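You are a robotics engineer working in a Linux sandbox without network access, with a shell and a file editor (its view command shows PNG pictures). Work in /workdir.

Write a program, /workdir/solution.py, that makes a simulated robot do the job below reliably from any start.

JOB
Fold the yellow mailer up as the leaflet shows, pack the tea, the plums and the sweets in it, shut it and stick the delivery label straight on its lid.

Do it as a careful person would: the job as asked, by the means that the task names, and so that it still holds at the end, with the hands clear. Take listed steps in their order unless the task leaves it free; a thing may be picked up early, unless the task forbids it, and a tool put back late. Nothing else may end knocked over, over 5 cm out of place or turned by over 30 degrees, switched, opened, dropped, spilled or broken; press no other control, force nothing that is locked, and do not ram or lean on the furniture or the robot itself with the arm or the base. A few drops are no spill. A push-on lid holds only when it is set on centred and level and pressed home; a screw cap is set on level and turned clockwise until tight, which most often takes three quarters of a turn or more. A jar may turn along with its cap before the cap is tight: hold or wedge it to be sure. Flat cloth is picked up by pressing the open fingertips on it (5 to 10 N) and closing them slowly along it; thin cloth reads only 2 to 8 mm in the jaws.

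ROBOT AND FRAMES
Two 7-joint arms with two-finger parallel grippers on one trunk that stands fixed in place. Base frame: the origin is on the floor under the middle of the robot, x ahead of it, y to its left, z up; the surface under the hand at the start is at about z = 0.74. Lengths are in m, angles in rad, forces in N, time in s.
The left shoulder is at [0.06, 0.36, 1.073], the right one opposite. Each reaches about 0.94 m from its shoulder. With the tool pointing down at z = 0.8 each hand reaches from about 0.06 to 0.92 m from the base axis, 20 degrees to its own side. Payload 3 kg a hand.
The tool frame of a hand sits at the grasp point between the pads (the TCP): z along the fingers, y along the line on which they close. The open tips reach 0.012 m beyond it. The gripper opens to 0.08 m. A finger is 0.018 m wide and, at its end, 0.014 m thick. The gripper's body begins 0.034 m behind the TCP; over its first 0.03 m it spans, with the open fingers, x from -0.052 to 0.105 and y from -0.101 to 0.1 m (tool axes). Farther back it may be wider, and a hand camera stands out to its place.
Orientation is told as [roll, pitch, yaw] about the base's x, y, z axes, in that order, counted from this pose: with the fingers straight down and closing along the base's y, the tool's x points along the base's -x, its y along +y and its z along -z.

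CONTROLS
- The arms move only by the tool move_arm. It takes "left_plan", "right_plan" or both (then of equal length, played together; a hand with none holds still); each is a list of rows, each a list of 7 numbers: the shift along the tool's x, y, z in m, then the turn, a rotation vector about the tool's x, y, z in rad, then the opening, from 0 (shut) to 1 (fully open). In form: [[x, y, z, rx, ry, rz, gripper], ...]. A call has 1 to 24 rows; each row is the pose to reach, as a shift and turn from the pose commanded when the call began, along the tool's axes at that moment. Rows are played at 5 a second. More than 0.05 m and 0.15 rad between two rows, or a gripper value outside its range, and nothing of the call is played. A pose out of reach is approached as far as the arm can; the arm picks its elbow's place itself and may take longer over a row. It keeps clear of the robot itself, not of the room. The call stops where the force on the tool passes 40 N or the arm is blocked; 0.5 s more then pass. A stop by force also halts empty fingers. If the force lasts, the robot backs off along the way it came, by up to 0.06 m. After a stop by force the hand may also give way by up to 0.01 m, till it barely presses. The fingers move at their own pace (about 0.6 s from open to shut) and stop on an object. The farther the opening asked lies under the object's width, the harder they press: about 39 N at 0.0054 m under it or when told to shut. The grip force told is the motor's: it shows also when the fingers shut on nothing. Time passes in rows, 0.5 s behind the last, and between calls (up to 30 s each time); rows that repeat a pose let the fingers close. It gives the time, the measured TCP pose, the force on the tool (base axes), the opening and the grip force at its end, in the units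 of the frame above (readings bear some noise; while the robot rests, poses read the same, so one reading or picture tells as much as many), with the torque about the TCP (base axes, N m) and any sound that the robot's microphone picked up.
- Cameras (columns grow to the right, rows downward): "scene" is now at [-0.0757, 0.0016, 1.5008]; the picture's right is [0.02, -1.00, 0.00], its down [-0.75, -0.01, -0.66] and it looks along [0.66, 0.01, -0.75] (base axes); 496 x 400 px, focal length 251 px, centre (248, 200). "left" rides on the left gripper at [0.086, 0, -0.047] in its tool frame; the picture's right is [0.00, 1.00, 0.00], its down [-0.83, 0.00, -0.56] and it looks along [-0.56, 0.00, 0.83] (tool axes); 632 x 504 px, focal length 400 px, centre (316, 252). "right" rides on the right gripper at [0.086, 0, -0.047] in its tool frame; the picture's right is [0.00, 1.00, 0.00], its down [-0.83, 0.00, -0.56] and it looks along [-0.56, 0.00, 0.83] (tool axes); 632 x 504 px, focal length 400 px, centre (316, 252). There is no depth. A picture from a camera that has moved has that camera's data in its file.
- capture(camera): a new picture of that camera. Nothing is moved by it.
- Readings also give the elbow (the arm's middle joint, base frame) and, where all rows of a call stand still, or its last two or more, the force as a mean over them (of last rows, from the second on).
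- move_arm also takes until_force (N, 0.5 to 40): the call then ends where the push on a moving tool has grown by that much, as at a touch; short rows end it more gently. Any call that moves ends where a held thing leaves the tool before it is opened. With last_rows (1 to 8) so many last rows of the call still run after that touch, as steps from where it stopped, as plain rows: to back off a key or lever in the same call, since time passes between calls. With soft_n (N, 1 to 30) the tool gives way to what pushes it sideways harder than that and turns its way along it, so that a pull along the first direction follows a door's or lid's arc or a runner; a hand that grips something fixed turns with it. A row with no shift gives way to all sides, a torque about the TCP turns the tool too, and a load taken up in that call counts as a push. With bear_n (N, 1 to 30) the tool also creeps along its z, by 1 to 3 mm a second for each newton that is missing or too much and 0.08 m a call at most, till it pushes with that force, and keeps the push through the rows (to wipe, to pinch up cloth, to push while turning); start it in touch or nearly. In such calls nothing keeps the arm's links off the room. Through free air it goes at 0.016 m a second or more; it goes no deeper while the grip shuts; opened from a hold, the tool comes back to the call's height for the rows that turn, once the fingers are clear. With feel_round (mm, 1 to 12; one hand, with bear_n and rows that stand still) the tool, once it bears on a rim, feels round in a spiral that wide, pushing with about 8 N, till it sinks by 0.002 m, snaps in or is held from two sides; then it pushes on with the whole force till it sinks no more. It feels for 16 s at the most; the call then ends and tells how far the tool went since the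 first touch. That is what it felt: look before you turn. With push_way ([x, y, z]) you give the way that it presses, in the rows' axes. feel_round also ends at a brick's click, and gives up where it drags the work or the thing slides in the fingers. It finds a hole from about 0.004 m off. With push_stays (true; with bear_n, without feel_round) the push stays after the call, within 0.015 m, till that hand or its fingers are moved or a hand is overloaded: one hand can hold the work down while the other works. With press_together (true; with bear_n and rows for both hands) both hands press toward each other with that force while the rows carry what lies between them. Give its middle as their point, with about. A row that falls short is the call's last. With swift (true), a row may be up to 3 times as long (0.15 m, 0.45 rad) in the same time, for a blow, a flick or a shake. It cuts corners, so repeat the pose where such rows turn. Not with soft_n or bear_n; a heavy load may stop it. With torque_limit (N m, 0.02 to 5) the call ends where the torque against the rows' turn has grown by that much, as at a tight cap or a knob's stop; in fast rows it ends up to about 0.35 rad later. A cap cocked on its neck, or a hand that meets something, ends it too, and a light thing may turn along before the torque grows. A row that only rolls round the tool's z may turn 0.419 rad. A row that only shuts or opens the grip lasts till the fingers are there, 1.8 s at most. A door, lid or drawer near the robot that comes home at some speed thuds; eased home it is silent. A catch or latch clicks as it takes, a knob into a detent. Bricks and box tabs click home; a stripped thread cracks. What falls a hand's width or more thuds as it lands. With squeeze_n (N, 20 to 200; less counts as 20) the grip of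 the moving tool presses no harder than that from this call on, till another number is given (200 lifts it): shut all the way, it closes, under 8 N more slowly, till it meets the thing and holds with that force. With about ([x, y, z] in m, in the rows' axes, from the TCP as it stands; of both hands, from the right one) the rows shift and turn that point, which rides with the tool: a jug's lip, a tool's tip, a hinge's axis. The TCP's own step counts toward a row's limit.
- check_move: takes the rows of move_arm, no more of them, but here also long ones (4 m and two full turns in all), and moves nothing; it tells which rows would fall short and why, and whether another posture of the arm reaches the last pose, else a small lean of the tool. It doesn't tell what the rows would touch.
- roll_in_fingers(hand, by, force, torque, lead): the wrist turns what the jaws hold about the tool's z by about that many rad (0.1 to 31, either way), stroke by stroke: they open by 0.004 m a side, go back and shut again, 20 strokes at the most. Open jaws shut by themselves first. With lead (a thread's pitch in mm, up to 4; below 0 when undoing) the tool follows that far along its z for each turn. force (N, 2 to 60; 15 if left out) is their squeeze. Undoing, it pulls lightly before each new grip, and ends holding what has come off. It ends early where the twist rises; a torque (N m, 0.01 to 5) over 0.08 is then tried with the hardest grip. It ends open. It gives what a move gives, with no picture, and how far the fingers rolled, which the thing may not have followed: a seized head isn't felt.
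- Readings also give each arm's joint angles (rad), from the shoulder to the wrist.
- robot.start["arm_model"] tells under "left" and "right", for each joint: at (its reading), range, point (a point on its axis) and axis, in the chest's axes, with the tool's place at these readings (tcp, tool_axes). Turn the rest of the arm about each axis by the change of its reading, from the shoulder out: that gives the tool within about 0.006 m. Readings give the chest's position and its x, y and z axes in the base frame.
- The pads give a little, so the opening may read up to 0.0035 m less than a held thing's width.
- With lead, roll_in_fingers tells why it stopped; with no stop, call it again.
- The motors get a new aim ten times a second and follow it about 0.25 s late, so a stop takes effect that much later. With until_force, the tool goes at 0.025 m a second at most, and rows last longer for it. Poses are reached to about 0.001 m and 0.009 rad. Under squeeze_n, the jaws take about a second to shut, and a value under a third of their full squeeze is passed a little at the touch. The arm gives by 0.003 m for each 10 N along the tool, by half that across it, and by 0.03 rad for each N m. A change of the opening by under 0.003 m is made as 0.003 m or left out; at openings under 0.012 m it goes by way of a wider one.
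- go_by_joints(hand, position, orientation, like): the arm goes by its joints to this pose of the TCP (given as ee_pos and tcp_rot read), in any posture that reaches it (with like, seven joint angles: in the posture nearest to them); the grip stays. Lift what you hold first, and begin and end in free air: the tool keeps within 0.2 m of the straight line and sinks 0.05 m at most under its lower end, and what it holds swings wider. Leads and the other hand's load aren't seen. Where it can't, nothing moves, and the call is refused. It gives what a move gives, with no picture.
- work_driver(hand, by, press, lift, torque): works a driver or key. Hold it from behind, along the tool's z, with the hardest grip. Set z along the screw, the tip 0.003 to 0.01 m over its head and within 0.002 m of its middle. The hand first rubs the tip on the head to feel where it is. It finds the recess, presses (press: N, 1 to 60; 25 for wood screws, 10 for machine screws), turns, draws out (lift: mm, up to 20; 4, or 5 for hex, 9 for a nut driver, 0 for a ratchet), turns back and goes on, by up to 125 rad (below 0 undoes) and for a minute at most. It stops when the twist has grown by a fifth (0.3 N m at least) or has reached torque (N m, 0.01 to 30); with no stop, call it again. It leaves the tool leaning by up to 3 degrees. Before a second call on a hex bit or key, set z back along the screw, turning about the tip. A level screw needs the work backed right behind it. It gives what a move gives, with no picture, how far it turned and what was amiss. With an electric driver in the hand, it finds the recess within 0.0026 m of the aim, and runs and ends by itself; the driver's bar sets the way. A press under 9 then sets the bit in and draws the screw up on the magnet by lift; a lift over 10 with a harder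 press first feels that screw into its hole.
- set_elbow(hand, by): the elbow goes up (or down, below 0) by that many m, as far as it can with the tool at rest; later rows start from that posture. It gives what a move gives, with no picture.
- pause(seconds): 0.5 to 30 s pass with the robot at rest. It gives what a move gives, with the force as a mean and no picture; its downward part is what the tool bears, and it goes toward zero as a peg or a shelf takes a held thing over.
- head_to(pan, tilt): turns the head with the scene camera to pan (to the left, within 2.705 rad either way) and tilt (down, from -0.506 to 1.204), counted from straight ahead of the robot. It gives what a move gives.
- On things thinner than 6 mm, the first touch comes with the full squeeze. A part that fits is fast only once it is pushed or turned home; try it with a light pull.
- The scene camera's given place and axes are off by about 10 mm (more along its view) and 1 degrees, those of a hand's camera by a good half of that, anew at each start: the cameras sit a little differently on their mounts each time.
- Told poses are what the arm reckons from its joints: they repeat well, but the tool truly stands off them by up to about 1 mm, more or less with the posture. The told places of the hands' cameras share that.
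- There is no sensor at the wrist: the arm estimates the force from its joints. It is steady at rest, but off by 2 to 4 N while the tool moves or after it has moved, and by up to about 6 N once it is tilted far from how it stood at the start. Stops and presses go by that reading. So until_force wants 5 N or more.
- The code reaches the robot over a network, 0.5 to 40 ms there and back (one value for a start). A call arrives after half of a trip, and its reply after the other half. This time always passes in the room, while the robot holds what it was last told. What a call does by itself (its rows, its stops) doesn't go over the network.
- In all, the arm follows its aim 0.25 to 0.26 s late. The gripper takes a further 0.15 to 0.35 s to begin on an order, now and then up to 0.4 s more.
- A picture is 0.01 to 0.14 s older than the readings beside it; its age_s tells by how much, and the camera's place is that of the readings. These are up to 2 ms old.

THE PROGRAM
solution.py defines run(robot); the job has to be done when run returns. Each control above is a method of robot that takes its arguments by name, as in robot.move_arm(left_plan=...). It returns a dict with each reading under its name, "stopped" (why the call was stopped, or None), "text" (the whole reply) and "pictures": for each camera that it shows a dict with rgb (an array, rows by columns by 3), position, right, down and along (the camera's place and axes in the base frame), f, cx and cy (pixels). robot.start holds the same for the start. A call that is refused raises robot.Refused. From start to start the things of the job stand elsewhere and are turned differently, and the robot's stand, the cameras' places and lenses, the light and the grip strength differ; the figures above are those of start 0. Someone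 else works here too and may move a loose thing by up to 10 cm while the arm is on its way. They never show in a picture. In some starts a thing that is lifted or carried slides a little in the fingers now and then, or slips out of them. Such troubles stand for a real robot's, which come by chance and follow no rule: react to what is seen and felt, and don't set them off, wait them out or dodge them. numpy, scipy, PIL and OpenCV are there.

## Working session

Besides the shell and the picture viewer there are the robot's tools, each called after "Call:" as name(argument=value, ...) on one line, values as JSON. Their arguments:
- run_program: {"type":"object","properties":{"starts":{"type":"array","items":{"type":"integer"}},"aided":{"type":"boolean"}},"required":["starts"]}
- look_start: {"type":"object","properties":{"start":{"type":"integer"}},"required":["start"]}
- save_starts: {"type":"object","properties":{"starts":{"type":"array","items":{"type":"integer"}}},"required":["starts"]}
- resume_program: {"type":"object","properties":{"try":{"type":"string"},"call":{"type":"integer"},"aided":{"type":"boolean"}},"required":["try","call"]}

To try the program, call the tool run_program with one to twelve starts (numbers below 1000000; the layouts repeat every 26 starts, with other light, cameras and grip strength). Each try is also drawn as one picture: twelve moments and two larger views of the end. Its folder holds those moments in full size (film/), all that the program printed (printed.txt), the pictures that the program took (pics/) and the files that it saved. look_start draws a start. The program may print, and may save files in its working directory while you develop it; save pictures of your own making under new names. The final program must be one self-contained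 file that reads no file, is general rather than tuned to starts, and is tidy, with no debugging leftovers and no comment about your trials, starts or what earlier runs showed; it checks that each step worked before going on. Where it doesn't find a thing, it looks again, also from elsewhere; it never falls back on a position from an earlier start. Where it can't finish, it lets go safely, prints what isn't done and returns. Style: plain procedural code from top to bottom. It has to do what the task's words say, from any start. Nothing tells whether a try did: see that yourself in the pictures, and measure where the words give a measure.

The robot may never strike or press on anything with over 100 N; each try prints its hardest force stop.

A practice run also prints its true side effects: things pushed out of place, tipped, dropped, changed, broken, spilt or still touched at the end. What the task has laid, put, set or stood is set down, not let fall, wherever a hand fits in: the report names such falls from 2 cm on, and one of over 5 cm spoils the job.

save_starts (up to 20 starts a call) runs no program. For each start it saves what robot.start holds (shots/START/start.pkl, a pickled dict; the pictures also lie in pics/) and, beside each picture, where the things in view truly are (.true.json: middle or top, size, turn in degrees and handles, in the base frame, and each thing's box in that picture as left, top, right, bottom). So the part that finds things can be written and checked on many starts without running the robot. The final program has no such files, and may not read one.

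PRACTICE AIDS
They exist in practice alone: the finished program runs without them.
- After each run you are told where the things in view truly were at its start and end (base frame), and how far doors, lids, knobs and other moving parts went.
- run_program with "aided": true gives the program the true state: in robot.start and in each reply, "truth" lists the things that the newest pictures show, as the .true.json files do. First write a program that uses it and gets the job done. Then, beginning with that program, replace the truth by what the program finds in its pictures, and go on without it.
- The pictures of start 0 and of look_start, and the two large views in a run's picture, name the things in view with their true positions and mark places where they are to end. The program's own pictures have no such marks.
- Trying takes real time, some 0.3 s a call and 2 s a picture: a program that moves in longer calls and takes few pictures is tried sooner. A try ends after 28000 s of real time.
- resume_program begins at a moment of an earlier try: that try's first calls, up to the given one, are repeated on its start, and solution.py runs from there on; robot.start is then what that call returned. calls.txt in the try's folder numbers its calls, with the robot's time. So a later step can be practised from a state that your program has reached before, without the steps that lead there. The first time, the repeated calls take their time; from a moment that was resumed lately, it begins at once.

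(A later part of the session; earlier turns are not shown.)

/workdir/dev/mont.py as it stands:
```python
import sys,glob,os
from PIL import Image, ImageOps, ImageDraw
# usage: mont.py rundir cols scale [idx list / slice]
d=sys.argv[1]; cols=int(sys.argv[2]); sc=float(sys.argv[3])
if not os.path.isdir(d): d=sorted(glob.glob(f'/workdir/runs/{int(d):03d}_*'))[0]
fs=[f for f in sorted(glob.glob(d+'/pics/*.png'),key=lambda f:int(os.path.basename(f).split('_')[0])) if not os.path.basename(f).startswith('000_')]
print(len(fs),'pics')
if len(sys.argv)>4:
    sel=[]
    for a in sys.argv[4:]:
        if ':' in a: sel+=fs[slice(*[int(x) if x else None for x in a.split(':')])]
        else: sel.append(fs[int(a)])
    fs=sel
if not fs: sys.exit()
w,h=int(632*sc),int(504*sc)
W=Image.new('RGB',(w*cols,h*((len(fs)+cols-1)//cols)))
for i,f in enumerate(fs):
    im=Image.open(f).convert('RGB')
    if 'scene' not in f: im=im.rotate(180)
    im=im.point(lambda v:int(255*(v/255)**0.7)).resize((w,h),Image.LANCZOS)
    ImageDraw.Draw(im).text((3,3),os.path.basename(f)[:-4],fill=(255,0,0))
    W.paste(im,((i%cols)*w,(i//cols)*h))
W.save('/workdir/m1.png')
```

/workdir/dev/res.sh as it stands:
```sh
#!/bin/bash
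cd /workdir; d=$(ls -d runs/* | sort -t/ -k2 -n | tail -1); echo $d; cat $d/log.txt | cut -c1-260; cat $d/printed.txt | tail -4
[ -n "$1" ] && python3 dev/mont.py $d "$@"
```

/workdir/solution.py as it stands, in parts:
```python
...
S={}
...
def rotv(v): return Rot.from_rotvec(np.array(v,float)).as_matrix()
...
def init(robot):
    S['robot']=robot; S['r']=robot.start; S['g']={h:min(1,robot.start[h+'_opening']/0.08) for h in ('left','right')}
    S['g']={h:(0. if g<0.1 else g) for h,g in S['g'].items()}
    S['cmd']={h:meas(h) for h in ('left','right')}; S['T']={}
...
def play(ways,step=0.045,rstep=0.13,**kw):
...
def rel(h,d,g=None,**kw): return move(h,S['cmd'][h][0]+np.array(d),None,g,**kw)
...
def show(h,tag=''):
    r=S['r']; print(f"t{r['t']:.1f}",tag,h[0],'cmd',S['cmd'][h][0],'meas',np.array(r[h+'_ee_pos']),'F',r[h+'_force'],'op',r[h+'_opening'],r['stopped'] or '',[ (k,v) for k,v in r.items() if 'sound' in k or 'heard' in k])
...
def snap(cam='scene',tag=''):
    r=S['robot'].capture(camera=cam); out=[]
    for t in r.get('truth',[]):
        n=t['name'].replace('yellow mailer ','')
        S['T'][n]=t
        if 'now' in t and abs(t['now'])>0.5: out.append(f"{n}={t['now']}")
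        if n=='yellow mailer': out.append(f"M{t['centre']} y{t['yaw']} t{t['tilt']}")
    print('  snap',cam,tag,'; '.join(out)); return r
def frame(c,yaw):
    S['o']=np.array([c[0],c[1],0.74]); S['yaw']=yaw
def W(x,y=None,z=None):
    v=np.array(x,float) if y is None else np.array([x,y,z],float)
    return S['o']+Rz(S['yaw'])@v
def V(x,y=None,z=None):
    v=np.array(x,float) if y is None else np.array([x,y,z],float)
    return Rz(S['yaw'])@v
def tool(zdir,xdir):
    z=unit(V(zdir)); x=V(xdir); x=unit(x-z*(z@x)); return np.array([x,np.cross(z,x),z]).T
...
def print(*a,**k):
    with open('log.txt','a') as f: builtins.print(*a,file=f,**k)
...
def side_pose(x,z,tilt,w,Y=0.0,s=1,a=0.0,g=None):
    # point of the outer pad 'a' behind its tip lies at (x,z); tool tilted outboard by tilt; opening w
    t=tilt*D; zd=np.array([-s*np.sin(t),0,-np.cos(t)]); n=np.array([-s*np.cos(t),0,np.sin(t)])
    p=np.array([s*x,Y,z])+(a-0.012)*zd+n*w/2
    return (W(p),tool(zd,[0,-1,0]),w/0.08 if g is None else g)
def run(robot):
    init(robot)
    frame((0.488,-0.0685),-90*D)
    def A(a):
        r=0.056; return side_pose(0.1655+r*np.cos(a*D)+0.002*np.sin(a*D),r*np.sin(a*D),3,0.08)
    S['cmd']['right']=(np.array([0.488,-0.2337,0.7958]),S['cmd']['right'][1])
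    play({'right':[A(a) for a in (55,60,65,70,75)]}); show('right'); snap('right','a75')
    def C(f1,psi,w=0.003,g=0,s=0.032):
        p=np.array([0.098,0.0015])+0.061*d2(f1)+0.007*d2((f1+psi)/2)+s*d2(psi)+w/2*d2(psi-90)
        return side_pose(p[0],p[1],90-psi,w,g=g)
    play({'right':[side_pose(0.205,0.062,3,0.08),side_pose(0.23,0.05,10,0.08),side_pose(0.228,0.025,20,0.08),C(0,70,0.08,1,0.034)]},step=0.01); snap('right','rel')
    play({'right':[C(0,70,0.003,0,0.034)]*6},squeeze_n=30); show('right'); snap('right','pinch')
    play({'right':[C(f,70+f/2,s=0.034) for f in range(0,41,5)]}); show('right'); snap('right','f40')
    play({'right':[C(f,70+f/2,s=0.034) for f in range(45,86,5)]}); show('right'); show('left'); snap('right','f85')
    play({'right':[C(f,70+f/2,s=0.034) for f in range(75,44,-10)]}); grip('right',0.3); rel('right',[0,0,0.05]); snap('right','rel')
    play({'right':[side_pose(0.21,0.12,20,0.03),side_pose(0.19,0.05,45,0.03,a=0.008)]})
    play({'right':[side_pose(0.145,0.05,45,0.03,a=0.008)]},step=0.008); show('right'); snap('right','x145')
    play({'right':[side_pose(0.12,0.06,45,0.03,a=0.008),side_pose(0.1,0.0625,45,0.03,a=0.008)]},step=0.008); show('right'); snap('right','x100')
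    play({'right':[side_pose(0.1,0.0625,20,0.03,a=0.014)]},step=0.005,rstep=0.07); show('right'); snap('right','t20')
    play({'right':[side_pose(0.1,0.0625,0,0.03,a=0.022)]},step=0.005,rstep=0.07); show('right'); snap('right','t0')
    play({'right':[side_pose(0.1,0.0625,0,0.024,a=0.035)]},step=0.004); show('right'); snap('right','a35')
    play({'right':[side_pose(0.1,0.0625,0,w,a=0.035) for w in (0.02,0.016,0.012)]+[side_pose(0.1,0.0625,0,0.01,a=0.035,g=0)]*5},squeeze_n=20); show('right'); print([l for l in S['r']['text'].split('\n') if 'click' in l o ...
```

Call:
resume_program(try="016_start7", call=127, aided=true)

```text
start 7: the program ran to its end; ended at 261 s after 28 calls; force stops 0; side effects: order box front is still touched; order box right inner is still touched; picture: runs/017_start7/film.png
truly, at the start (base frame, m): yellow mailer middle [0.483, -0.07, 0.741], turned -92.0 degrees; tea middle [0.6, 0.191, 0.752], turned 150.0 degrees; yellow mailer inside top [0.487, -0.07, 0.743], turned -92.0 degrees; plums middle [0.604, 0.305, 0.751], turned 93.0 degrees; sweets middle [0.434, 0.243, 0.749], turned 127.0 degrees; delivery label middle [0.54, -0.504, 0.815], turned -68.0 degrees; yellow mailer right lid wing middle [0.654, -0.186, 0.741], turned to 0.0 degrees (shut 90.0, open 0.0); yellow mailer right back ear middle [0.565, -0.193, 0.741], turned to 0.0 degrees (shut 90.0, open 0.0); yellow mailer lid middle [0.657, -0.076, 0.741], turned to -0.0 degrees (shut 90.0, open 0.0); yellow mailer back wall middle [0.571, -0.073, 0.741], turned to -0.0 degrees (shut 90.0, open 0.0); yellow mailer right outer wall middle [0.478, -0.199, 0.741], turned to -0.0 degrees (shut 90.0, open 0.0); yellow mailer tuck flap middle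 [0.74, -0.08, 0.741], turned to -0.0 degrees (shut 90.0, open 0.0); yellow mailer right inner wall middle [0.475, -0.266, 0.741], turned to 0.0 degrees (shut 90.0, open 0.0); yellow mailer left inner wall middle [0.491, 0.126, 0.741], turned to 0.0 degrees (shut 90.0, open 0.0); yellow mailer left lid wing middle [0.662, 0.033, 0.741], turned to 0.0 degrees (shut 90.0, open 0.0); yellow mailer left wall top middle [0.489, 0.093, 0.741], turned to 0.0 degrees (shut 90.0, open 0.0)
truly, at the end (base frame, m): yellow mailer middle [0.488, -0.07, 0.741], turned -90.0 degrees; yellow mailer inside top [0.492, -0.07, 0.743], turned -90.0 degrees; plums middle [0.604, 0.305, 0.751], turned 93.0 degrees; sweets middle [0.434, 0.243, 0.749], turned 127.0 degrees; delivery label middle [0.54, -0.504, 0.815], turned -68.0 degrees; yellow mailer right inner wall middle [0.487, -0.2, 0.768], turned to 152.0 degrees (shut 90.0, open 0.0); yellow mailer right front ear middle [0.447, -0.166, 0.776], turned to 87.8 degrees (shut 90.0, open 0.0); yellow mailer right outer wall middle [0.487, -0.196, 0.754], turned to 23.7 degrees (shut 90.0, open 0.0); yellow mailer front wall middle [0.423, -0.07, 0.771], turned to 75.5 degrees (shut 90.0, open 0.0); yellow mailer left front ear middle [0.424, 0.051, 0.77], turned to 0.0 degrees (shut 90.0, open 0.0); yellow mailer right wall top middle [0.487, -0.227, 0.768], turned to 7.2 degrees (shut 90.0, open 0.0); yellow mailer right back ear middle [0.574, -0.191, 0.742], turned to 0.1 degrees (shut 90.0, open 0.0); yellow mailer left outer wall middle [0.489, 0.059, 0.742], turned to 0.7 degrees (shut 90.0, open 0.0); yellow mailer back wall middle [0.576, -0.071, 0.741], turned to -0.0 degrees (shut 90.0, open 0.0); yellow mailer right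 lid wing middle [0.663, -0.18, 0.742], turned to 0.1 degrees (shut 90.0, open 0.0); yellow mailer lid middle [0.662, -0.071, 0.741], turned to 0.0 degrees (shut 90.0, open 0.0)
truly, parts that move: yellow mailer right lid wing turns from 90 (shut) to 0 (open) degrees: 0 at the start, 0 to 0.1 on the way, 0.1 at the end; yellow mailer right back ear turns from 90 (shut) to 0 (open) degrees: 0 at the start, 0 to 0.1 on the way, 0.1 at the end; yellow mailer lid turns from 90 (shut) to 0 (open) degrees: -0 at the start, -0 to -0 on the way, 0 at the end; yellow mailer back wall turns from 90 (shut) to 0 (open) degrees: -0 at the start, -0.2 to -0 on the way, -0 at the end; yellow mailer right outer wall turns from 90 (shut) to 0 (open) degrees: -0 at the start, -0 to 88.5 on the way, 23.7 at the end; yellow mailer tuck flap turns from 90 (shut) to 0 (open) degrees: -0 at the start, -0 to -0 on the way, -0 at the end; yellow mailer right inner wall turns from 90 (shut) to 0 (open) degrees: 0 at the start, 0 to 153 on the way, 152 at the end; yellow mailer left inner wall turns from 90 (shut) to 0 (open) degrees: 0 at the start, 0 to 0.5 on the way, 0.5 at the end
```

```bash
cd /workdir; dev/res.sh 4 0.5 | cut -c1-220
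```

```text
runs/017_start7
t235.2  r cmd [ 0.488  -0.2111  0.8082] meas [ 0.489  -0.2118  0.8121] F [-1.7, -4.8, 9.8] op 0.08  []
  snap right a75 M[0.488, -0.068, 0.741] y-90.0 t0; right inner wall=67.4; front wall=75.8; right front ear=81.9; right wall top=5.5
  snap right rel M[0.488, -0.07, 0.742] y-90.0 t0; right inner wall=33.0; right wall top=1.3; front wall=75.5; right front ear=81.9
t240.1  r cmd [ 0.488  -0.249   0.7887] meas [ 0.488  -0.2486  0.7886] F [1.4, -3.1, -1.1] op 0.0027  []
  snap right pinch M[0.488, -0.07, 0.742] y-90.0 t0; right inner wall=53.6; right wall top=8.2; front wall=75.7; right outer wall=7.7; right front ear=81.9
t242.4  r cmd [ 0.488  -0.2162  0.8331] meas [ 0.4883 -0.2165  0.8331] F [-1.1, -2.6, -4.5] op 0.0027  []
  snap right f40 M[0.488, -0.071, 0.743] y-90.0 t1; right inner wall=39.0; right wall top=4.9; front wall=75.7; right outer wall=44.5; right front ear=81.9; left outer wall=0.9
t244.7  r cmd [ 0.488  -0.1531  0.8517] meas [ 0.4882 -0.1539  0.8526] F [0.9, -2.9, -3.3] op 0.0027  []
t244.7  l cmd [ 0.4209 -0.0068  0.7788] meas [ 0.4212 -0.009   0.7794] F [1.2, 0.4, 2.9] op 0.0027  []
  snap right f85 M[0.488, -0.071, 0.745] y-90.0 t2; right inner wall=21.6; front wall=76.0; right outer wall=88.5; right front ear=89.1; left outer wall=1.8
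  snap right rel M[0.488, -0.07, 0.742] y-91.0 t0; front wall=75.6; right inner wall=31.3; right wall top=1.4; left outer wall=0.9; right front ear=81.9; right outer wall=40.8; left lid wing=0.8
t251.9  r cmd [ 0.488  -0.2057  0.8034] meas [ 0.4896 -0.2092  0.8055] F [4.5, -8.6, 4.3] op 0.0304  []
  snap right x145 M[0.487, -0.068, 0.741] y-90.0 t0; right inner wall=107.9; right wall top=10.7; right outer wall=24.4; front wall=75.8; right front ear=81.9; left outer wall=0.8
t253.8  r cmd [ 0.488  -0.1607  0.8159] meas [ 0.488  -0.1607  0.8165] F [2.7, -1.8, 0.9] op 0.0296  []
  snap right x100 M[0.488, -0.07, 0.742] y-90.0 t0; right inner wall=132.7; right front ear=119.2; front wall=75.6; right wall top=8.1; right outer wall=44.0; left outer wall=0.7
t255.7  r cmd [ 0.488  -0.1537  0.8058] meas [ 0.4883 -0.1534  0.807 ] F [0.5, -1.1, 0.0] op 0.03  []
  snap right t20 M[0.488, -0.07, 0.742] y-90.0 t0; right inner wall=133.9; right front ear=102.6; front wall=75.5; right outer wall=36.5; right wall top=7.8; left outer wall=0.7; left back ear=1.0
t257.3  r cmd [ 0.488  -0.1535  0.7925] meas [ 0.4883 -0.153   0.7933] F [0.7, -0.4, 1.1] op 0.03  []
  snap right t0 M[0.488, -0.07, 0.742] y-90.0 t0; right front ear=92.0; right inner wall=139.0; right outer wall=28.6; front wall=75.5; right wall top=7.8; left outer wall=0.7
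t258.6  r cmd [ 0.488  -0.1565  0.7795] meas [ 0.488  -0.1561  0.7803] F [1.9, 0.3, 1.1] op 0.0242  []
  snap right a35 M[0.488, -0.07, 0.741] y-90.0 t0; right front ear=88.7; right inner wall=153.0; right outer wall=25.4; front wall=75.5; right wall top=7.8; left outer wall=0.7
t260.7  r cmd [ 0.488  -0.1635  0.7795] meas [ 0.4884 -0.1626  0.7806] F [-0.2, 1.8, -2.1] op 0.0  []
[]
  snap right sq M[0.488, -0.07, 0.741] y-90.0 t0; right inner wall=152.0; right front ear=87.8; right outer wall=23.7; front wall=75.5; right wall top=7.2; left outer wall=0.7
  snap left  M[0.488, -0.07, 0.741] y-90.0 t0; right inner wall=152.0; right front ear=87.8; right outer wall=23.7; front wall=75.5; right wall top=7.2; left outer wall=0.7
14 pics
```

View /workdir/m1.png

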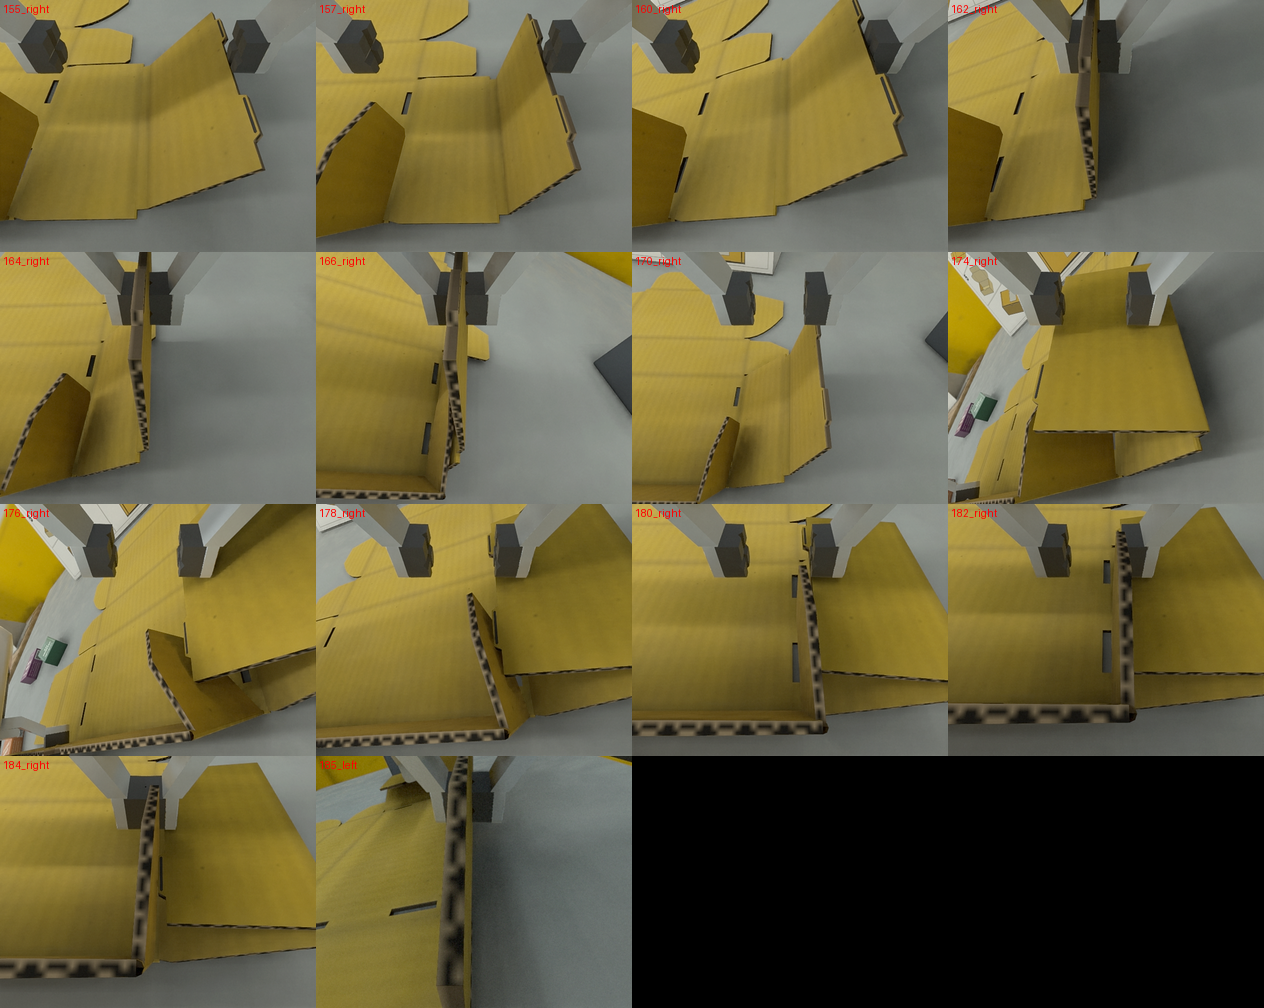

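```bash
cd /workdir
tail -29 runs/017_start7/calls.txt | tr '\n' ';'; python3 - <<'EOF'
s=open('solution.py').read()
i=s.index("def run(robot)")
s=s[:i]+'''def inner_pose(x,z,tilt,w):
    t=tilt*D; n=np.array([-np.cos(t),np.sin(t)]); p=np.array([x,z])-n*(w+0.007)
    return side_pose(p[0],p[1],tilt,w)
def run(robot):
    init(robot)
    frame((0.488,-0.0695),-90*D)
    play({'right':[inner_pose(0.19,0.13,25,0.06),inner_pose(0.18,0.086,25,0.06)]},step=0.03)
    play({'right':[inner_pose(0.15,0.088,25,0.06),inner_pose(0.11,0.098,25,0.06)]},step=0.008); show('right'); snap('right','x110')
    play({'right':[inner_pose(0.08,0.096,15,0.06),inner_pose(0.06,0.086,5,0.06)]},step=0.008); show('right'); snap('right','x60')
    play({'right':[inner_pose(0.053,0.07,0,0.06),inner_pose(0.051,0.055,0,0.05)]},step=0.005); show('right'); snap('right','z55')
    play({'right':[side_pose(0.1,0.04,0,0.036)]},step=0.004); show('right'); snap('right','z40')
    play({'right':[side_pose(0.1,0.028,0,0.026)]},step=0.004); show('right'); snap('right','z28')
    play({'right':[side_pose(0.1,0.028,0,w) for w in (0.02,0.016,0.012)]+[side_pose(0.1,0.028,0,0.01,g=0)]*6},squeeze_n=20); show('right'); print([l for l in S['r']['text'].split('\\n') if 'click' in l or 'sound' in l]); snap('right','sq'); snap('left')
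'''
open('solution.py','w').write(s)
EOF
```

```text
127 233.7 s capture;128 235.2 s move_arm;129 235.2 s capture;130 237.8 s move_arm;131 237.8 s capture;132 240.1 s move_arm;133 240.1 s capture;134 242.4 s move_arm;135 242.4 s capture;136 244.7 s move_arm;137 244.7 s capture;138 246.0 s move_arm;139 247.2 s move_arm;140 248.1 s move_arm;141 248.1 s capture;142 250.2 s move_arm;143 251.9 s move_arm;144 251.9 s capture;145 253.8 s move_arm;146 253.8 s capture;147 255.7 s move_arm;148 255.7 s capture;149 257.3 s move_arm;150 257.3 s capture;151 258.6 s move_arm;152 258.6 s capture;153 260.7 s move_arm;154 260.7 s capture;155 260.7 s capture;
```

Call:
resume_program(try="017_start7", call=141, aided=true)

```text
start 7: the program ran to its end; ended at 261 s after 14 calls; force stops 0; side effects: order box front is still touched; order box right side is still touched; order box right inner is still touched; picture: runs/018_start7/film.png
truly, at the start (base frame, m): yellow mailer middle [0.483, -0.07, 0.741], turned -92.0 degrees; tea middle [0.6, 0.191, 0.752], turned 150.0 degrees; yellow mailer inside top [0.487, -0.07, 0.743], turned -92.0 degrees; plums middle [0.604, 0.305, 0.751], turned 93.0 degrees; sweets middle [0.434, 0.243, 0.749], turned 127.0 degrees; delivery label middle [0.54, -0.504, 0.815], turned -68.0 degrees; yellow mailer right lid wing middle [0.654, -0.186, 0.741], turned to 0.0 degrees (shut 90.0, open 0.0); yellow mailer right back ear middle [0.565, -0.193, 0.741], turned to 0.0 degrees (shut 90.0, open 0.0); yellow mailer lid middle [0.657, -0.076, 0.741], turned to -0.0 degrees (shut 90.0, open 0.0); yellow mailer back wall middle [0.571, -0.073, 0.741], turned to -0.0 degrees (shut 90.0, open 0.0); yellow mailer right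 outer wall middle [0.478, -0.199, 0.741], turned to -0.0 degrees (shut 90.0, open 0.0); yellow mailer tuck flap middle [0.74, -0.08, 0.741], turned to -0.0 degrees (shut 90.0, open 0.0); yellow mailer right inner wall middle [0.475, -0.266, 0.741], turned to 0.0 degrees (shut 90.0, open 0.0); yellow mailer left inner wall middle [0.491, 0.126, 0.741], turned to 0.0 degrees (shut 90.0, open 0.0); yellow mailer left lid wing middle [0.662, 0.033, 0.741], turned to 0.0 degrees (shut 90.0, open 0.0); yellow mailer left wall top middle [0.489, 0.093, 0.741], turned to 0.0 degrees (shut 90.0, open 0.0)
truly, at the end (base frame, m): yellow mailer middle [0.488, -0.073, 0.741], turned -90.0 degrees; yellow mailer inside top [0.492, -0.073, 0.743], turned -90.0 degrees; plums middle [0.604, 0.305, 0.751], turned 93.0 degrees; sweets middle [0.434, 0.243, 0.749], turned 127.0 degrees; delivery label middle [0.54, -0.504, 0.815], turned -68.0 degrees; yellow mailer right inner wall middle [0.487, -0.153, 0.782], turned to 117.0 degrees (shut 90.0, open 0.0); yellow mailer right outer wall middle [0.487, -0.171, 0.772], turned to 89.7 degrees (shut 90.0, open 0.0); yellow mailer right wall top middle [0.487, -0.169, 0.805], turned to 34.9 degrees (shut 90.0, open 0.0); yellow mailer right front ear middle [0.448, -0.168, 0.776], turned to 89.4 degrees (shut 90.0, open 0.0); yellow mailer left front ear middle [0.424, 0.048, 0.77], turned to 0.0 degrees (shut 90.0, open 0.0); yellow mailer front wall middle [0.423, -0.073, 0.771], turned to 76.7 degrees (shut 90.0, open 0.0); yellow mailer right back ear middle [0.574, -0.194, 0.742], turned to 0.1 degrees (shut 90.0, open 0.0); yellow mailer left outer wall middle [0.488, 0.056, 0.742], turned to 0.8 degrees (shut 90.0, open 0.0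); yellow mailer back wall middle [0.576, -0.073, 0.741], turned to -0.0 degrees (shut 90.0, open 0.0); yellow mailer right lid wing middle [0.662, -0.183, 0.742], turned to 0.1 degrees (shut 90.0, open 0.0); yellow mailer lid middle [0.662, -0.073, 0.742], turned to 0.0 degrees (shut 90.0, open 0.0)
truly, parts that move: yellow mailer right lid wing turns from 90 (shut) to 0 (open) degrees: 0 at the start, 0 to 0.1 on the way, 0.1 at the end; yellow mailer right back ear turns from 90 (shut) to 0 (open) degrees: 0 at the start, 0 to 0.1 on the way, 0.1 at the end; yellow mailer lid turns from 90 (shut) to 0 (open) degrees: -0 at the start, -0 to -0 on the way, 0 at the end; yellow mailer back wall turns from 90 (shut) to 0 (open) degrees: -0 at the start, -0.2 to -0 on the way, -0 at the end; yellow mailer right outer wall turns from 90 (shut) to 0 (open) degrees: -0 at the start, -0 to 94.4 on the way, 89.7 at the end; yellow mailer tuck flap turns from 90 (shut) to 0 (open) degrees: -0 at the start, -0 to -0 on the way, -0 at the end; yellow mailer right inner wall turns from 90 (shut) to 0 (open) degrees: 0 at the start, 0 to 122.3 on the way, 117 at the end; yellow mailer left inner wall turns from 90 (shut) to 0 (open) degrees: 0 at the start, 0 to 0 on the way, 0 at the end
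```

```bash
cd /workdir; dev/res.sh 4 0.5 1: | cut -c1-220
```

```text
runs/018_start7
t252.3  r cmd [ 0.488  -0.2181  0.8332] meas [ 0.489  -0.2179  0.8335] F [2.4, -0.7, -0.5] op 0.0597  []
  snap right x110 M[0.488, -0.07, 0.742] y-90.0 t0; right wall top=3.2; right inner wall=38.0; front wall=75.6; right outer wall=73.8; right front ear=84.3; left outer wall=0.9
t254.3  r cmd [ 0.488  -0.1674  0.8347] meas [ 0.4885 -0.1671  0.8354] F [0.3, -1.9, 0.2] op 0.0597  []
  snap right x60 M[0.488, -0.07, 0.742] y-90.0 t0; right wall top=9.6; right inner wall=54.1; front wall=75.5; right outer wall=94.4; right front ear=107.6; left outer wall=0.9
t256.2  r cmd [ 0.488  -0.1525  0.807 ] meas [ 0.4883 -0.1522  0.8073] F [-0.5, -1.0, 1.5] op 0.0503  []
  snap right z55 M[0.488, -0.07, 0.741] y-90.0 t0; right wall top=12.9; right inner wall=97.0; right outer wall=94.0; right front ear=105.7; front wall=75.5; left outer wall=0.8
t257.6  r cmd [ 0.488  -0.1515  0.792 ] meas [ 0.4891 -0.1497  0.7992] F [-3.1, -0.1, 17.3] op 0.0371  []
  snap right z40 M[0.488, -0.071, 0.741] y-90.0 t0; right inner wall=113.9; right wall top=8.1; right outer wall=92.8; right front ear=100.4; front wall=75.9; left outer wall=0.8
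t258.9  r cmd [ 0.488  -0.1565  0.78  ] meas [ 0.4888 -0.1546  0.7868] F [-5.3, 2.3, 18.4] op 0.0304  []
  snap right z28 M[0.488, -0.07, 0.741] y-90.0 t0; right inner wall=122.3; right outer wall=89.9; right wall top=21.3; right front ear=89.5; front wall=75.9; left outer wall=0.8
t261.3  r cmd [ 0.488  -0.1645  0.78  ] meas [ 0.4885 -0.1598  0.7836] F [-1.6, 12.8, 5.3] op 0.0261  []
[]
  snap right sq M[0.488, -0.073, 0.741] y-90.0 t0; right inner wall=117.1; right outer wall=89.7; right wall top=34.8; right front ear=89.4; front wall=76.7; left outer wall=0.8
  snap left  M[0.488, -0.073, 0.741] y-90.0 t0; right inner wall=117.0; right outer wall=89.7; right wall top=34.9; right front ear=89.4; front wall=76.7; left outer wall=0.8
8 pics
```

View /workdir/m1.png

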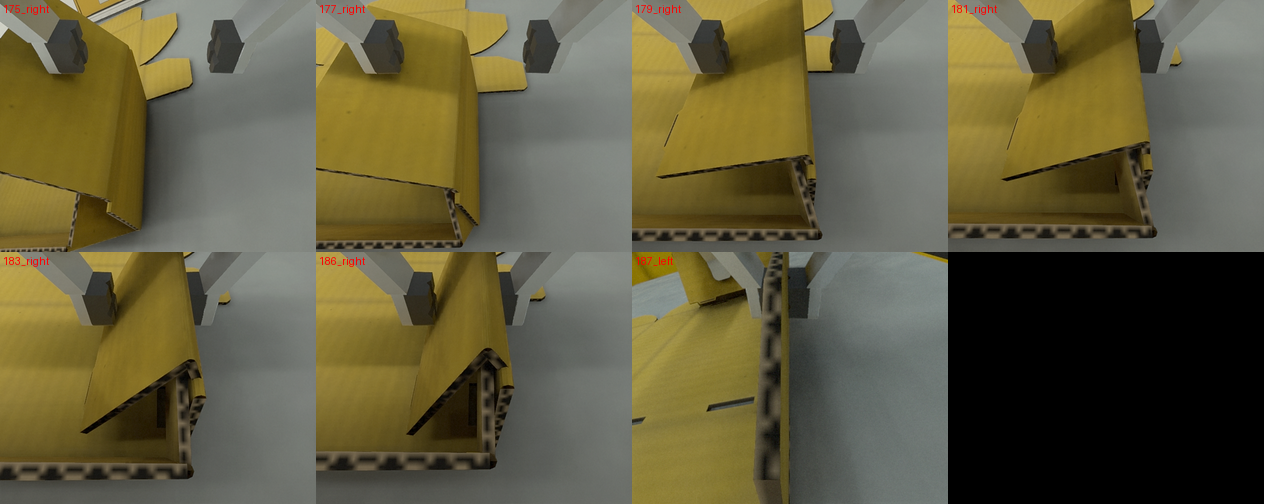

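```bash
cd /workdir; tail -1 runs/018_start7/calls.txt | tr '\n' ';'; python3 - <<'EOF'
s=open('solution.py').read()
i=s.index("def run(robot)")
s=s[:i]+'''def snd(): print('   ',[l for l in S['r']['text'].split('\\n') if 'click' in l or 'sound' in l or 'hear' in l],S['r']['right_grip_force'])
def run(robot):
    init(robot)
    frame((0.488,-0.071),-90*D)
    S['cmd']['right']=(np.array([0.488,-0.1645,0.78]),tool([0,0,-1],[0,-1,0])); S['g']={'left':0,'right':0}
    P=side_pose(0.1,0.031,0,0.01,g=0)
    for f in (35,70):
        play({'right':[P]*6},squeeze_n=f); show('right',f); snd(); snap('right','sq')
    p,R=S['cmd']['left']; h=W(0,-0.058,0.0015)
    for a in (7,14):
        Q=rotv(V(-a*D,0,0))
        play({'left':[(h+Q@(p-h),Q@R,0)]*3},step=0.003); show('left',a); show('right'); snd(); snap('right','up')
    play({'right':[side_pose(0.104,0.031,0,0.03),side_pose(0.104,0.031,0,0.03),side_pose(0.104,0.09,0,0.03)]},step=0.02); snd(); snap('right','rel')
'''
open('solution.py','w').write(s)
EOF
```

```text
155 261.3 s capture;
```

Call:
resume_program(try="018_start7", call=155, aided=true)

```text
start 7: the program ran to its end; ended at 271 s after 10 calls; force stops 0; side effects: order box front is still touched; picture: runs/019_start7/film.png
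truly, at the start (base frame, m): yellow mailer middle [0.483, -0.07, 0.741], turned -92.0 degrees; tea middle [0.6, 0.191, 0.752], turned 150.0 degrees; yellow mailer inside top [0.487, -0.07, 0.743], turned -92.0 degrees; plums middle [0.604, 0.305, 0.751], turned 93.0 degrees; sweets middle [0.434, 0.243, 0.749], turned 127.0 degrees; delivery label middle [0.54, -0.504, 0.815], turned -68.0 degrees; yellow mailer right lid wing middle [0.654, -0.186, 0.741], turned to 0.0 degrees (shut 90.0, open 0.0); yellow mailer right back ear middle [0.565, -0.193, 0.741], turned to 0.0 degrees (shut 90.0, open 0.0); yellow mailer lid middle [0.657, -0.076, 0.741], turned to -0.0 degrees (shut 90.0, open 0.0); yellow mailer back wall middle [0.571, -0.073, 0.741], turned to -0.0 degrees (shut 90.0, open 0.0); yellow mailer right outer wall middle [0.478, -0.199, 0.741], turned to -0.0 degrees (shut 90.0, open 0.0); yellow mailer tuck flap middle [0.74, -0.08, 0.741], turned to -0.0 degrees (shut 90.0, open 0.0); yellow mailer right inner wall middle [0.475, -0.266, 0.741], turned to 0.0 degrees (shut 90.0, open 0.0); yellow mailer left inner wall middle [0.491, 0.126, 0.741], turned to 0.0 degrees (shut 90.0, open 0.0); yellow mailer left lid wing middle [0.662, 0.033, 0.741], turned to 0.0 degrees (shut 90.0, open 0.0); yellow mailer left wall top middle [0.489, 0.093, 0.741], turned to 0.0 degrees (shut 90.0, open 0.0)
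truly, at the end (base frame, m): yellow mailer middle [0.488, -0.071, 0.744], turned -90.0 degrees; tea middle [0.6, 0.191, 0.752], turned 150.0 degrees; yellow mailer inside top [0.492, -0.071, 0.745], turned -90.0 degrees; plums middle [0.604, 0.305, 0.751], turned 93.0 degrees; sweets middle [0.434, 0.243, 0.749], turned 127.0 degrees; delivery label middle [0.54, -0.504, 0.815], turned -68.0 degrees; yellow mailer right inner wall middle [0.487, -0.183, 0.816], turned to 70.3 degrees (shut 90.0, open 0.0); yellow mailer left front ear middle [0.431, 0.05, 0.77], turned to 0.0 degrees (shut 90.0, open 0.0); yellow mailer front wall middle [0.43, -0.07, 0.774], turned to 89.4 degrees (shut 90.0, open 0.0); yellow mailer right wall top middle [0.487, -0.208, 0.797], turned to 25.8 degrees (shut 90.0, open 0.0); yellow mailer right front ear middle [0.455, -0.167, 0.775], turned to 86.2 degrees (shut 90.0, open 0.0); yellow mailer right outer wall middle [0.487, -0.189, 0.77], turned to 50.6 degrees (shut 90.0, open 0.0); yellow mailer left outer wall middle [0.488, 0.058, 0.742], turned to 1.2 degrees (shut 90.0, open 0.0); yellow mailer right back ear middle [0.574, -0.192, 0.746], turned to 0.1 degrees (shut 90.0, open 0.0); yellow mailer left inner wall middle [0.489, 0.125, 0.742], turned to 0.5 degrees (shut 90.0, open 0.0); yellow mailer back wall middle [0.576, -0.072, 0.744], turned to -0.0 degrees (shut 90.0, open 0.0)
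truly, parts that move: yellow mailer right lid wing turns from 90 (shut) to 0 (open) degrees: 0 at the start, 0 to 0.1 on the way, 0.1 at the end; yellow mailer right back ear turns from 90 (shut) to 0 (open) degrees: 0 at the start, 0 to 0.1 on the way, 0.1 at the end; yellow mailer lid turns from 90 (shut) to 0 (open) degrees: -0 at the start, -0 to -0 on the way, -0 at the end; yellow mailer back wall turns from 90 (shut) to 0 (open) degrees: -0 at the start, -0.2 to 0.9 on the way, -0 at the end; yellow mailer right outer wall turns from 90 (shut) to 0 (open) degrees: -0 at the start, -0 to 94.4 on the way, 50.6 at the end; yellow mailer tuck flap turns from 90 (shut) to 0 (open) degrees: -0 at the start, -0 to -0 on the way, -0 at the end; yellow mailer right inner wall turns from 90 (shut) to 0 (open) degrees: 0 at the start, 0 to 123.9 on the way, 70.3 at the end; yellow mailer left inner wall turns from 90 (shut) to 0 (open) degrees: 0 at the start, 0 to 0.5 on the way, 0.5 at the end
```

```bash
cd /workdir; dev/res.sh 4 0.5 1: | cut -c1-220
```

```text
runs/019_start7
t263.6 35 r cmd [ 0.488 -0.166  0.783] meas [ 0.4871 -0.1625  0.7836] F [-2.9, 11.3, -0.7] op 0.0226  []
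    [] 18.2
  snap right sq M[0.487, -0.074, 0.742] y-91.0 t0; right inner wall=117.0; right outer wall=89.7; right wall top=39.4; right front ear=89.4; front wall=77.5; left outer wall=0.8
t265.9 70 r cmd [ 0.488 -0.166  0.783] meas [ 0.4875 -0.163   0.7836] F [-2.9, 8.9, 0.3] op 0.0203  []
    [] 18.1
  snap right sq M[0.487, -0.073, 0.742] y-90.0 t0; right inner wall=117.4; right outer wall=89.7; right wall top=42.8; right front ear=89.5; front wall=78.2; left outer wall=0.8
t267.2 7 l cmd [ 0.4262 -0.0119  0.7794] meas [ 0.425  -0.0114  0.7803] F [1.1, -4.6, 1.9] op 0.0031  []
t267.2  r cmd [ 0.488 -0.166  0.783] meas [ 0.4886 -0.1642  0.7833] F [1.0, 6.7, 0.7] op 0.0179  []
    [] 17.8
  snap right up M[0.488, -0.073, 0.742] y-91.0 t1; right inner wall=117.9; right outer wall=89.8; right wall top=46.0; right front ear=89.5; front wall=78.9; left outer wall=0.7; back wall=0.6
t269.5 14 l cmd [ 0.4308 -0.0119  0.7796] meas [ 0.429  -0.0097  0.7808] F [-4.0, 1.4, 3.4] op 0.0051  []
t269.5  r cmd [ 0.488 -0.166  0.783] meas [ 0.4889 -0.1667  0.7831] F [1.4, -0.2, 1.0] op 0.0101  []
    [] 20.0
  snap right up M[0.49, -0.073, 0.742] y-92.0 t1; right inner wall=123.9; right outer wall=90.5; right wall top=53.0; right front ear=90.0; front wall=80.0; left outer wall=0.6; back wall=0.9
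    [] 0.0
  snap right rel M[0.488, -0.071, 0.744] y-90.0 t1; right inner wall=70.3; front wall=89.4; right wall top=25.8; right front ear=86.2; right outer wall=50.6; left outer wall=1.2
6 pics
```

View /workdir/m1.png

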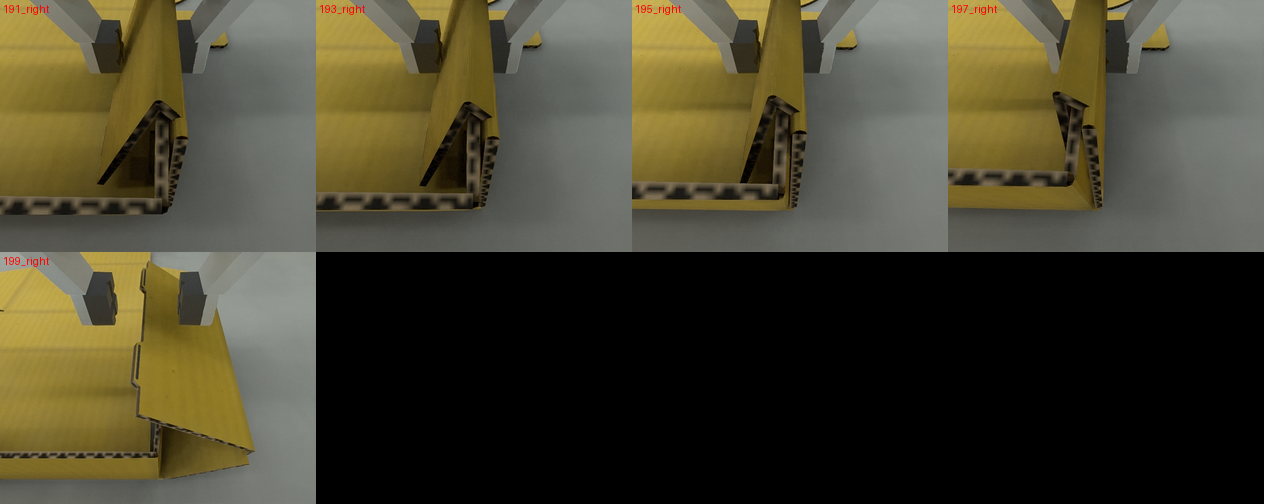

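```bash
cd /workdir; tail -1 runs/019_start7/calls.txt | tr '\n' ';'; python3 - <<'EOF'
s=open('solution.py').read()
i=s.index("def run(robot)")
s=s[:i]+'''def st(tag): show('right',tag); snd(); snap('right',tag)
def run(robot):
    init(robot)
    frame((0.488,-0.071),-90*D)
    S['g']={'left':0,'right':0.4}
    rel('left',[0,0,-0.003])
    play({'right':[side_pose(0.13,0.11,10,0.06),side_pose(0.165,0.085,40,0.06,a=0.008),side_pose(0.155,0.045,40,0.06,a=0.008)]},step=0.03)
    play({'right':[side_pose(0.098+0.063*np.cos(f*D)+0.0015,0.0015+0.063*np.sin(f*D),40,0.06,a=0.012) for f in (45,55,65,75,83,89)]},step=0.008); st('up')
    play({'right':[side_pose(0.1,0.064,40,0.045,a=0.012)]*3+[side_pose(0.1,0.064,20,0.04,a=0.012)]},step=0.005,rstep=0.07); st('t20')
    play({'right':[side_pose(0.1,0.064,0,0.04,a=0.014)]},step=0.005,rstep=0.07); st('t0')
    play({'right':[side_pose(0.1,0.039,0,0.034)]},step=0.004); st('z39')
    play({'right':[side_pose(0.1,0.030,0,0.025)]},step=0.004); st('z30')
    play({'right':[side_pose(0.1,0.026,0,0.018),side_pose(0.1,0.024,0,0.012)]},step=0.002); st('z24')
    play({'right':[side_pose(0.1,0.024,0,0.01,g=0)]*6},squeeze_n=30); st('sq')
    play({'right':[side_pose(0.1,0.014,0,0.01,g=0)]},step=0.001); st('press')
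    play({'right':[side_pose(0.103,0.02,0,0.02)]*4+[side_pose(0.103,0.09,0,0.02)]},step=0.02); st('rel')
'''
open('solution.py','w').write(s)
EOF
```

```text
165 271.0 s capture;
```

Call:
resume_program(try="019_start7", call=165, aided=true)

```text
start 7: the program ran to its end; ended at 291 s after 20 calls; force stops 0; side effects: order box front is still touched; picture: runs/020_start7/film.png
truly, at the start (base frame, m): yellow mailer middle [0.483, -0.07, 0.741], turned -92.0 degrees; tea middle [0.6, 0.191, 0.752], turned 150.0 degrees; yellow mailer inside top [0.487, -0.07, 0.743], turned -92.0 degrees; plums middle [0.604, 0.305, 0.751], turned 93.0 degrees; sweets middle [0.434, 0.243, 0.749], turned 127.0 degrees; delivery label middle [0.54, -0.504, 0.815], turned -68.0 degrees; yellow mailer right lid wing middle [0.654, -0.186, 0.741], turned to 0.0 degrees (shut 90.0, open 0.0); yellow mailer right back ear middle [0.565, -0.193, 0.741], turned to 0.0 degrees (shut 90.0, open 0.0); yellow mailer lid middle [0.657, -0.076, 0.741], turned to -0.0 degrees (shut 90.0, open 0.0); yellow mailer back wall middle [0.571, -0.073, 0.741], turned to -0.0 degrees (shut 90.0, open 0.0); yellow mailer right outer wall middle [0.478, -0.199, 0.741], turned to -0.0 degrees (shut 90.0, open 0.0); yellow mailer tuck flap middle [0.74, -0.08, 0.741], turned to -0.0 degrees (shut 90.0, open 0.0); yellow mailer right inner wall middle [0.475, -0.266, 0.741], turned to 0.0 degrees (shut 90.0, open 0.0); yellow mailer left inner wall middle [0.491, 0.126, 0.741], turned to 0.0 degrees (shut 90.0, open 0.0); yellow mailer left lid wing middle [0.662, 0.033, 0.741], turned to 0.0 degrees (shut 90.0, open 0.0); yellow mailer left wall top middle [0.489,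 0.093, 0.741], turned to 0.0 degrees (shut 90.0, open 0.0)
truly, at the end (base frame, m): yellow mailer middle [0.489, -0.071, 0.742], turned -90.0 degrees; tea middle [0.6, 0.191, 0.752], turned 150.0 degrees; yellow mailer inside top [0.493, -0.071, 0.743], turned -90.0 degrees; plums middle [0.604, 0.305, 0.751], turned 93.0 degrees; sweets middle [0.434, 0.243, 0.749], turned 127.0 degrees; delivery label middle [0.54, -0.504, 0.815], turned -68.0 degrees; yellow mailer right inner wall middle [0.488, -0.182, 0.809], turned to 72.2 degrees (shut 90.0, open 0.0); yellow mailer left front ear middle [0.431, 0.05, 0.771], turned to 0.0 degrees (shut 90.0, open 0.0); yellow mailer front wall middle [0.431, -0.07, 0.772], turned to 89.2 degrees (shut 90.0, open 0.0); yellow mailer right wall top middle [0.488, -0.208, 0.793], turned to 31.4 degrees (shut 90.0, open 0.0); yellow mailer right front ear middle [0.455, -0.167, 0.772], turned to 86.0 degrees (shut 90.0, open 0.0); yellow mailer right outer wall middle [0.488, -0.188, 0.766], turned to 50.6 degrees (shut 90.0, open 0.0); yellow mailer left outer wall middle [0.489, 0.058, 0.742], turned to 0.8 degrees (shut 90.0, open 0.0); yellow mailer right back ear middle [0.575, -0.192, 0.742], turned to 0.1 degrees (shut 90.0, open 0.0); yellow mailer left inner wall middle [0.49, 0.125, 0.742], turned to 0.5 degrees (shut 90.0, open 0.0); yellow mailer back wall middle [0.577, -0.071, 0.742], turned to -0.0 degrees (shut 90.0, open 0.0)
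truly, parts that move: yellow mailer right lid wing turns from 90 (shut) to 0 (open) degrees: 0 at the start, 0 to 0.1 on the way, 0.1 at the end; yellow mailer right back ear turns from 90 (shut) to 0 (open) degrees: 0 at the start, 0 to 0.1 on the way, 0.1 at the end; yellow mailer lid turns from 90 (shut) to 0 (open) degrees: -0 at the start, -0 to -0 on the way, 0 at the end; yellow mailer back wall turns from 90 (shut) to 0 (open) degrees: -0 at the start, -0.2 to 0.9 on the way, -0 at the end; yellow mailer right outer wall turns from 90 (shut) to 0 (open) degrees: -0 at the start, -0 to 90.5 on the way, 50.6 at the end; yellow mailer tuck flap turns from 90 (shut) to 0 (open) degrees: -0 at the start, -0 to -0 on the way, -0 at the end; yellow mailer right inner wall turns from 90 (shut) to 0 (open) degrees: 0 at the start, 0 to 124.6 on the way, 72.2 at the end; yellow mailer left inner wall turns from 90 (shut) to 0 (open) degrees: 0 at the start, 0 to 0.5 on the way, 0.5 at the end
```

```bash
cd /workdir; dev/res.sh 5 0.4 1: | cut -c1-220
```

```text
runs/020_start7
t276.8 up r cmd [ 0.488  -0.1486  0.8238] meas [ 0.4899 -0.1512  0.824 ] F [3.2, -7.3, -0.8] op 0.0612  []
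    [] 3.1
  snap right up M[0.489, -0.068, 0.742] y-90.0 t0; right wall top=25.8; right inner wall=70.2; right outer wall=90.4; front wall=89.4; right front ear=90.3; left outer wall=0.9
t279.1 t20 r cmd [ 0.488  -0.1522  0.8108] meas [ 0.4889 -0.1522  0.8116] F [2.0, -2.5, 0.1] op 0.0406  []
    [] 1.4
  snap right t20 M[0.489, -0.068, 0.742] y-90.0 t0; right wall top=25.8; right inner wall=70.2; right outer wall=90.4; right front ear=90.8; front wall=89.4; left outer wall=0.8; left back ear=1.2
t280.6 t0 r cmd [ 0.488 -0.151  0.802] meas [ 0.4885 -0.1506  0.8021] F [1.0, 0.0, 1.8] op 0.0398  []
    [] 0.3
  snap right t0 M[0.489, -0.069, 0.742] y-90.0 t0; right inner wall=89.7; right wall top=32.0; right outer wall=88.1; right front ear=89.4; front wall=89.3; left outer wall=0.8
t281.7 z39 r cmd [ 0.488 -0.154  0.791] meas [ 0.4881 -0.1531  0.7916] F [1.6, 0.6, 0.3] op 0.0343  []
    [] 0.1
  snap right z39 M[0.489, -0.069, 0.741] y-90.0 t0; right inner wall=102.1; right wall top=36.1; right outer wall=88.3; right front ear=89.4; front wall=89.3; left outer wall=0.8
t282.9 z30 r cmd [ 0.488  -0.1585  0.782 ] meas [ 0.4887 -0.1577  0.7825] F [-0.4, 1.6, 1.7] op 0.0246  []
    [] 1.0
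  snap right z30 M[0.489, -0.069, 0.742] y-90.0 t0; right inner wall=115.6; right outer wall=88.8; right wall top=40.8; right front ear=89.4; front wall=89.3; left outer wall=0.8
t284.4 z24 r cmd [ 0.488 -0.165  0.776] meas [ 0.4884 -0.1631  0.778 ] F [0.8, 2.3, 3.2] op 0.0121  []
    [] 1.8
  snap right z24 M[0.489, -0.07, 0.741] y-90.0 t0; right inner wall=124.6; right outer wall=90.5; right wall top=49.9; right front ear=90.1; front wall=89.3; left outer wall=0.8
t286.1 sq r cmd [ 0.488 -0.166  0.776] meas [ 0.4882 -0.165   0.7765] F [1.3, 3.5, 2.4] op 0.009  []
    [] 21.8
  snap right sq M[0.489, -0.07, 0.741] y-90.0 t0; right inner wall=122.6; right outer wall=90.5; right wall top=56.8; right front ear=89.9; front wall=89.3; left outer wall=0.8
t288.8 press r cmd [ 0.488 -0.166  0.766] meas [ 0.4884 -0.165   0.7756] F [-6.3, -2.7, 24.5] op 0.009  []
    [] 21.7
  snap right press M[0.489, -0.07, 0.741] y-90.0 t0; right inner wall=120.2; right outer wall=90.4; right wall top=59.4; right front ear=89.9; front wall=89.4; left outer wall=0.8
t290.9 rel r cmd [ 0.488 -0.164  0.842] meas [ 0.4883 -0.1641  0.842 ] F [0.2, -0.3, -3.4] op 0.0199  []
    [] 0.0
  snap right rel M[0.489, -0.071, 0.742] y-90.0 t0; right inner wall=72.2; front wall=89.2; right wall top=31.4; right front ear=86.0; right outer wall=50.6; left outer wall=0.8
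10 pics
```

View /workdir/m1.png

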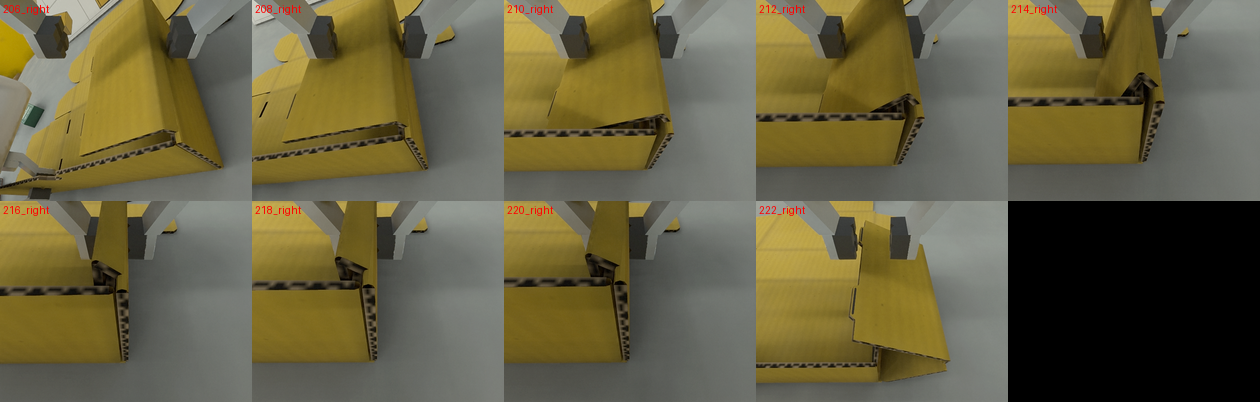

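```bash
cd /workdir; tail -21 runs/020_start7/calls.txt | tr '\n' ';'; python3 - <<'EOF'
s=open('solution.py').read()
i=s.index("def run(robot)")
s=s[:i]+'''def run(robot):
    init(robot)
    frame((0.488,-0.071),-90*D)
    S['g']={'left':0,'right':0.15}
    S['cmd']['right']=side_pose(0.1,0.024,0,0.012)[:2]
    for z in (0.020,0.017,0.014,0.011):
        play({'right':[side_pose(0.1,z,0,0.012)]},step=0.001); st(z)
    play({'right':[side_pose(0.1,0.011,0,0.008)]*5}); st('sq')
    play({'right':[side_pose(0.103,0.02,0,0.02)]*4+[side_pose(0.103,0.09,0,0.02)]},step=0.02); st('rel')
'''
open('solution.py','w').write(s)
EOF
```

```text
165 271.0 s capture;166 271.7 s move_arm;167 274.1 s move_arm;168 276.8 s move_arm;169 276.8 s capture;170 279.1 s move_arm;171 279.1 s capture;172 280.6 s move_arm;173 280.6 s capture;174 281.7 s move_arm;175 281.7 s capture;176 282.9 s move_arm;177 282.9 s capture;178 284.4 s move_arm;179 284.4 s capture;180 286.1 s move_arm;181 286.1 s capture;182 288.8 s move_arm;183 288.8 s capture;184 290.9 s move_arm;185 290.9 s capture;
```

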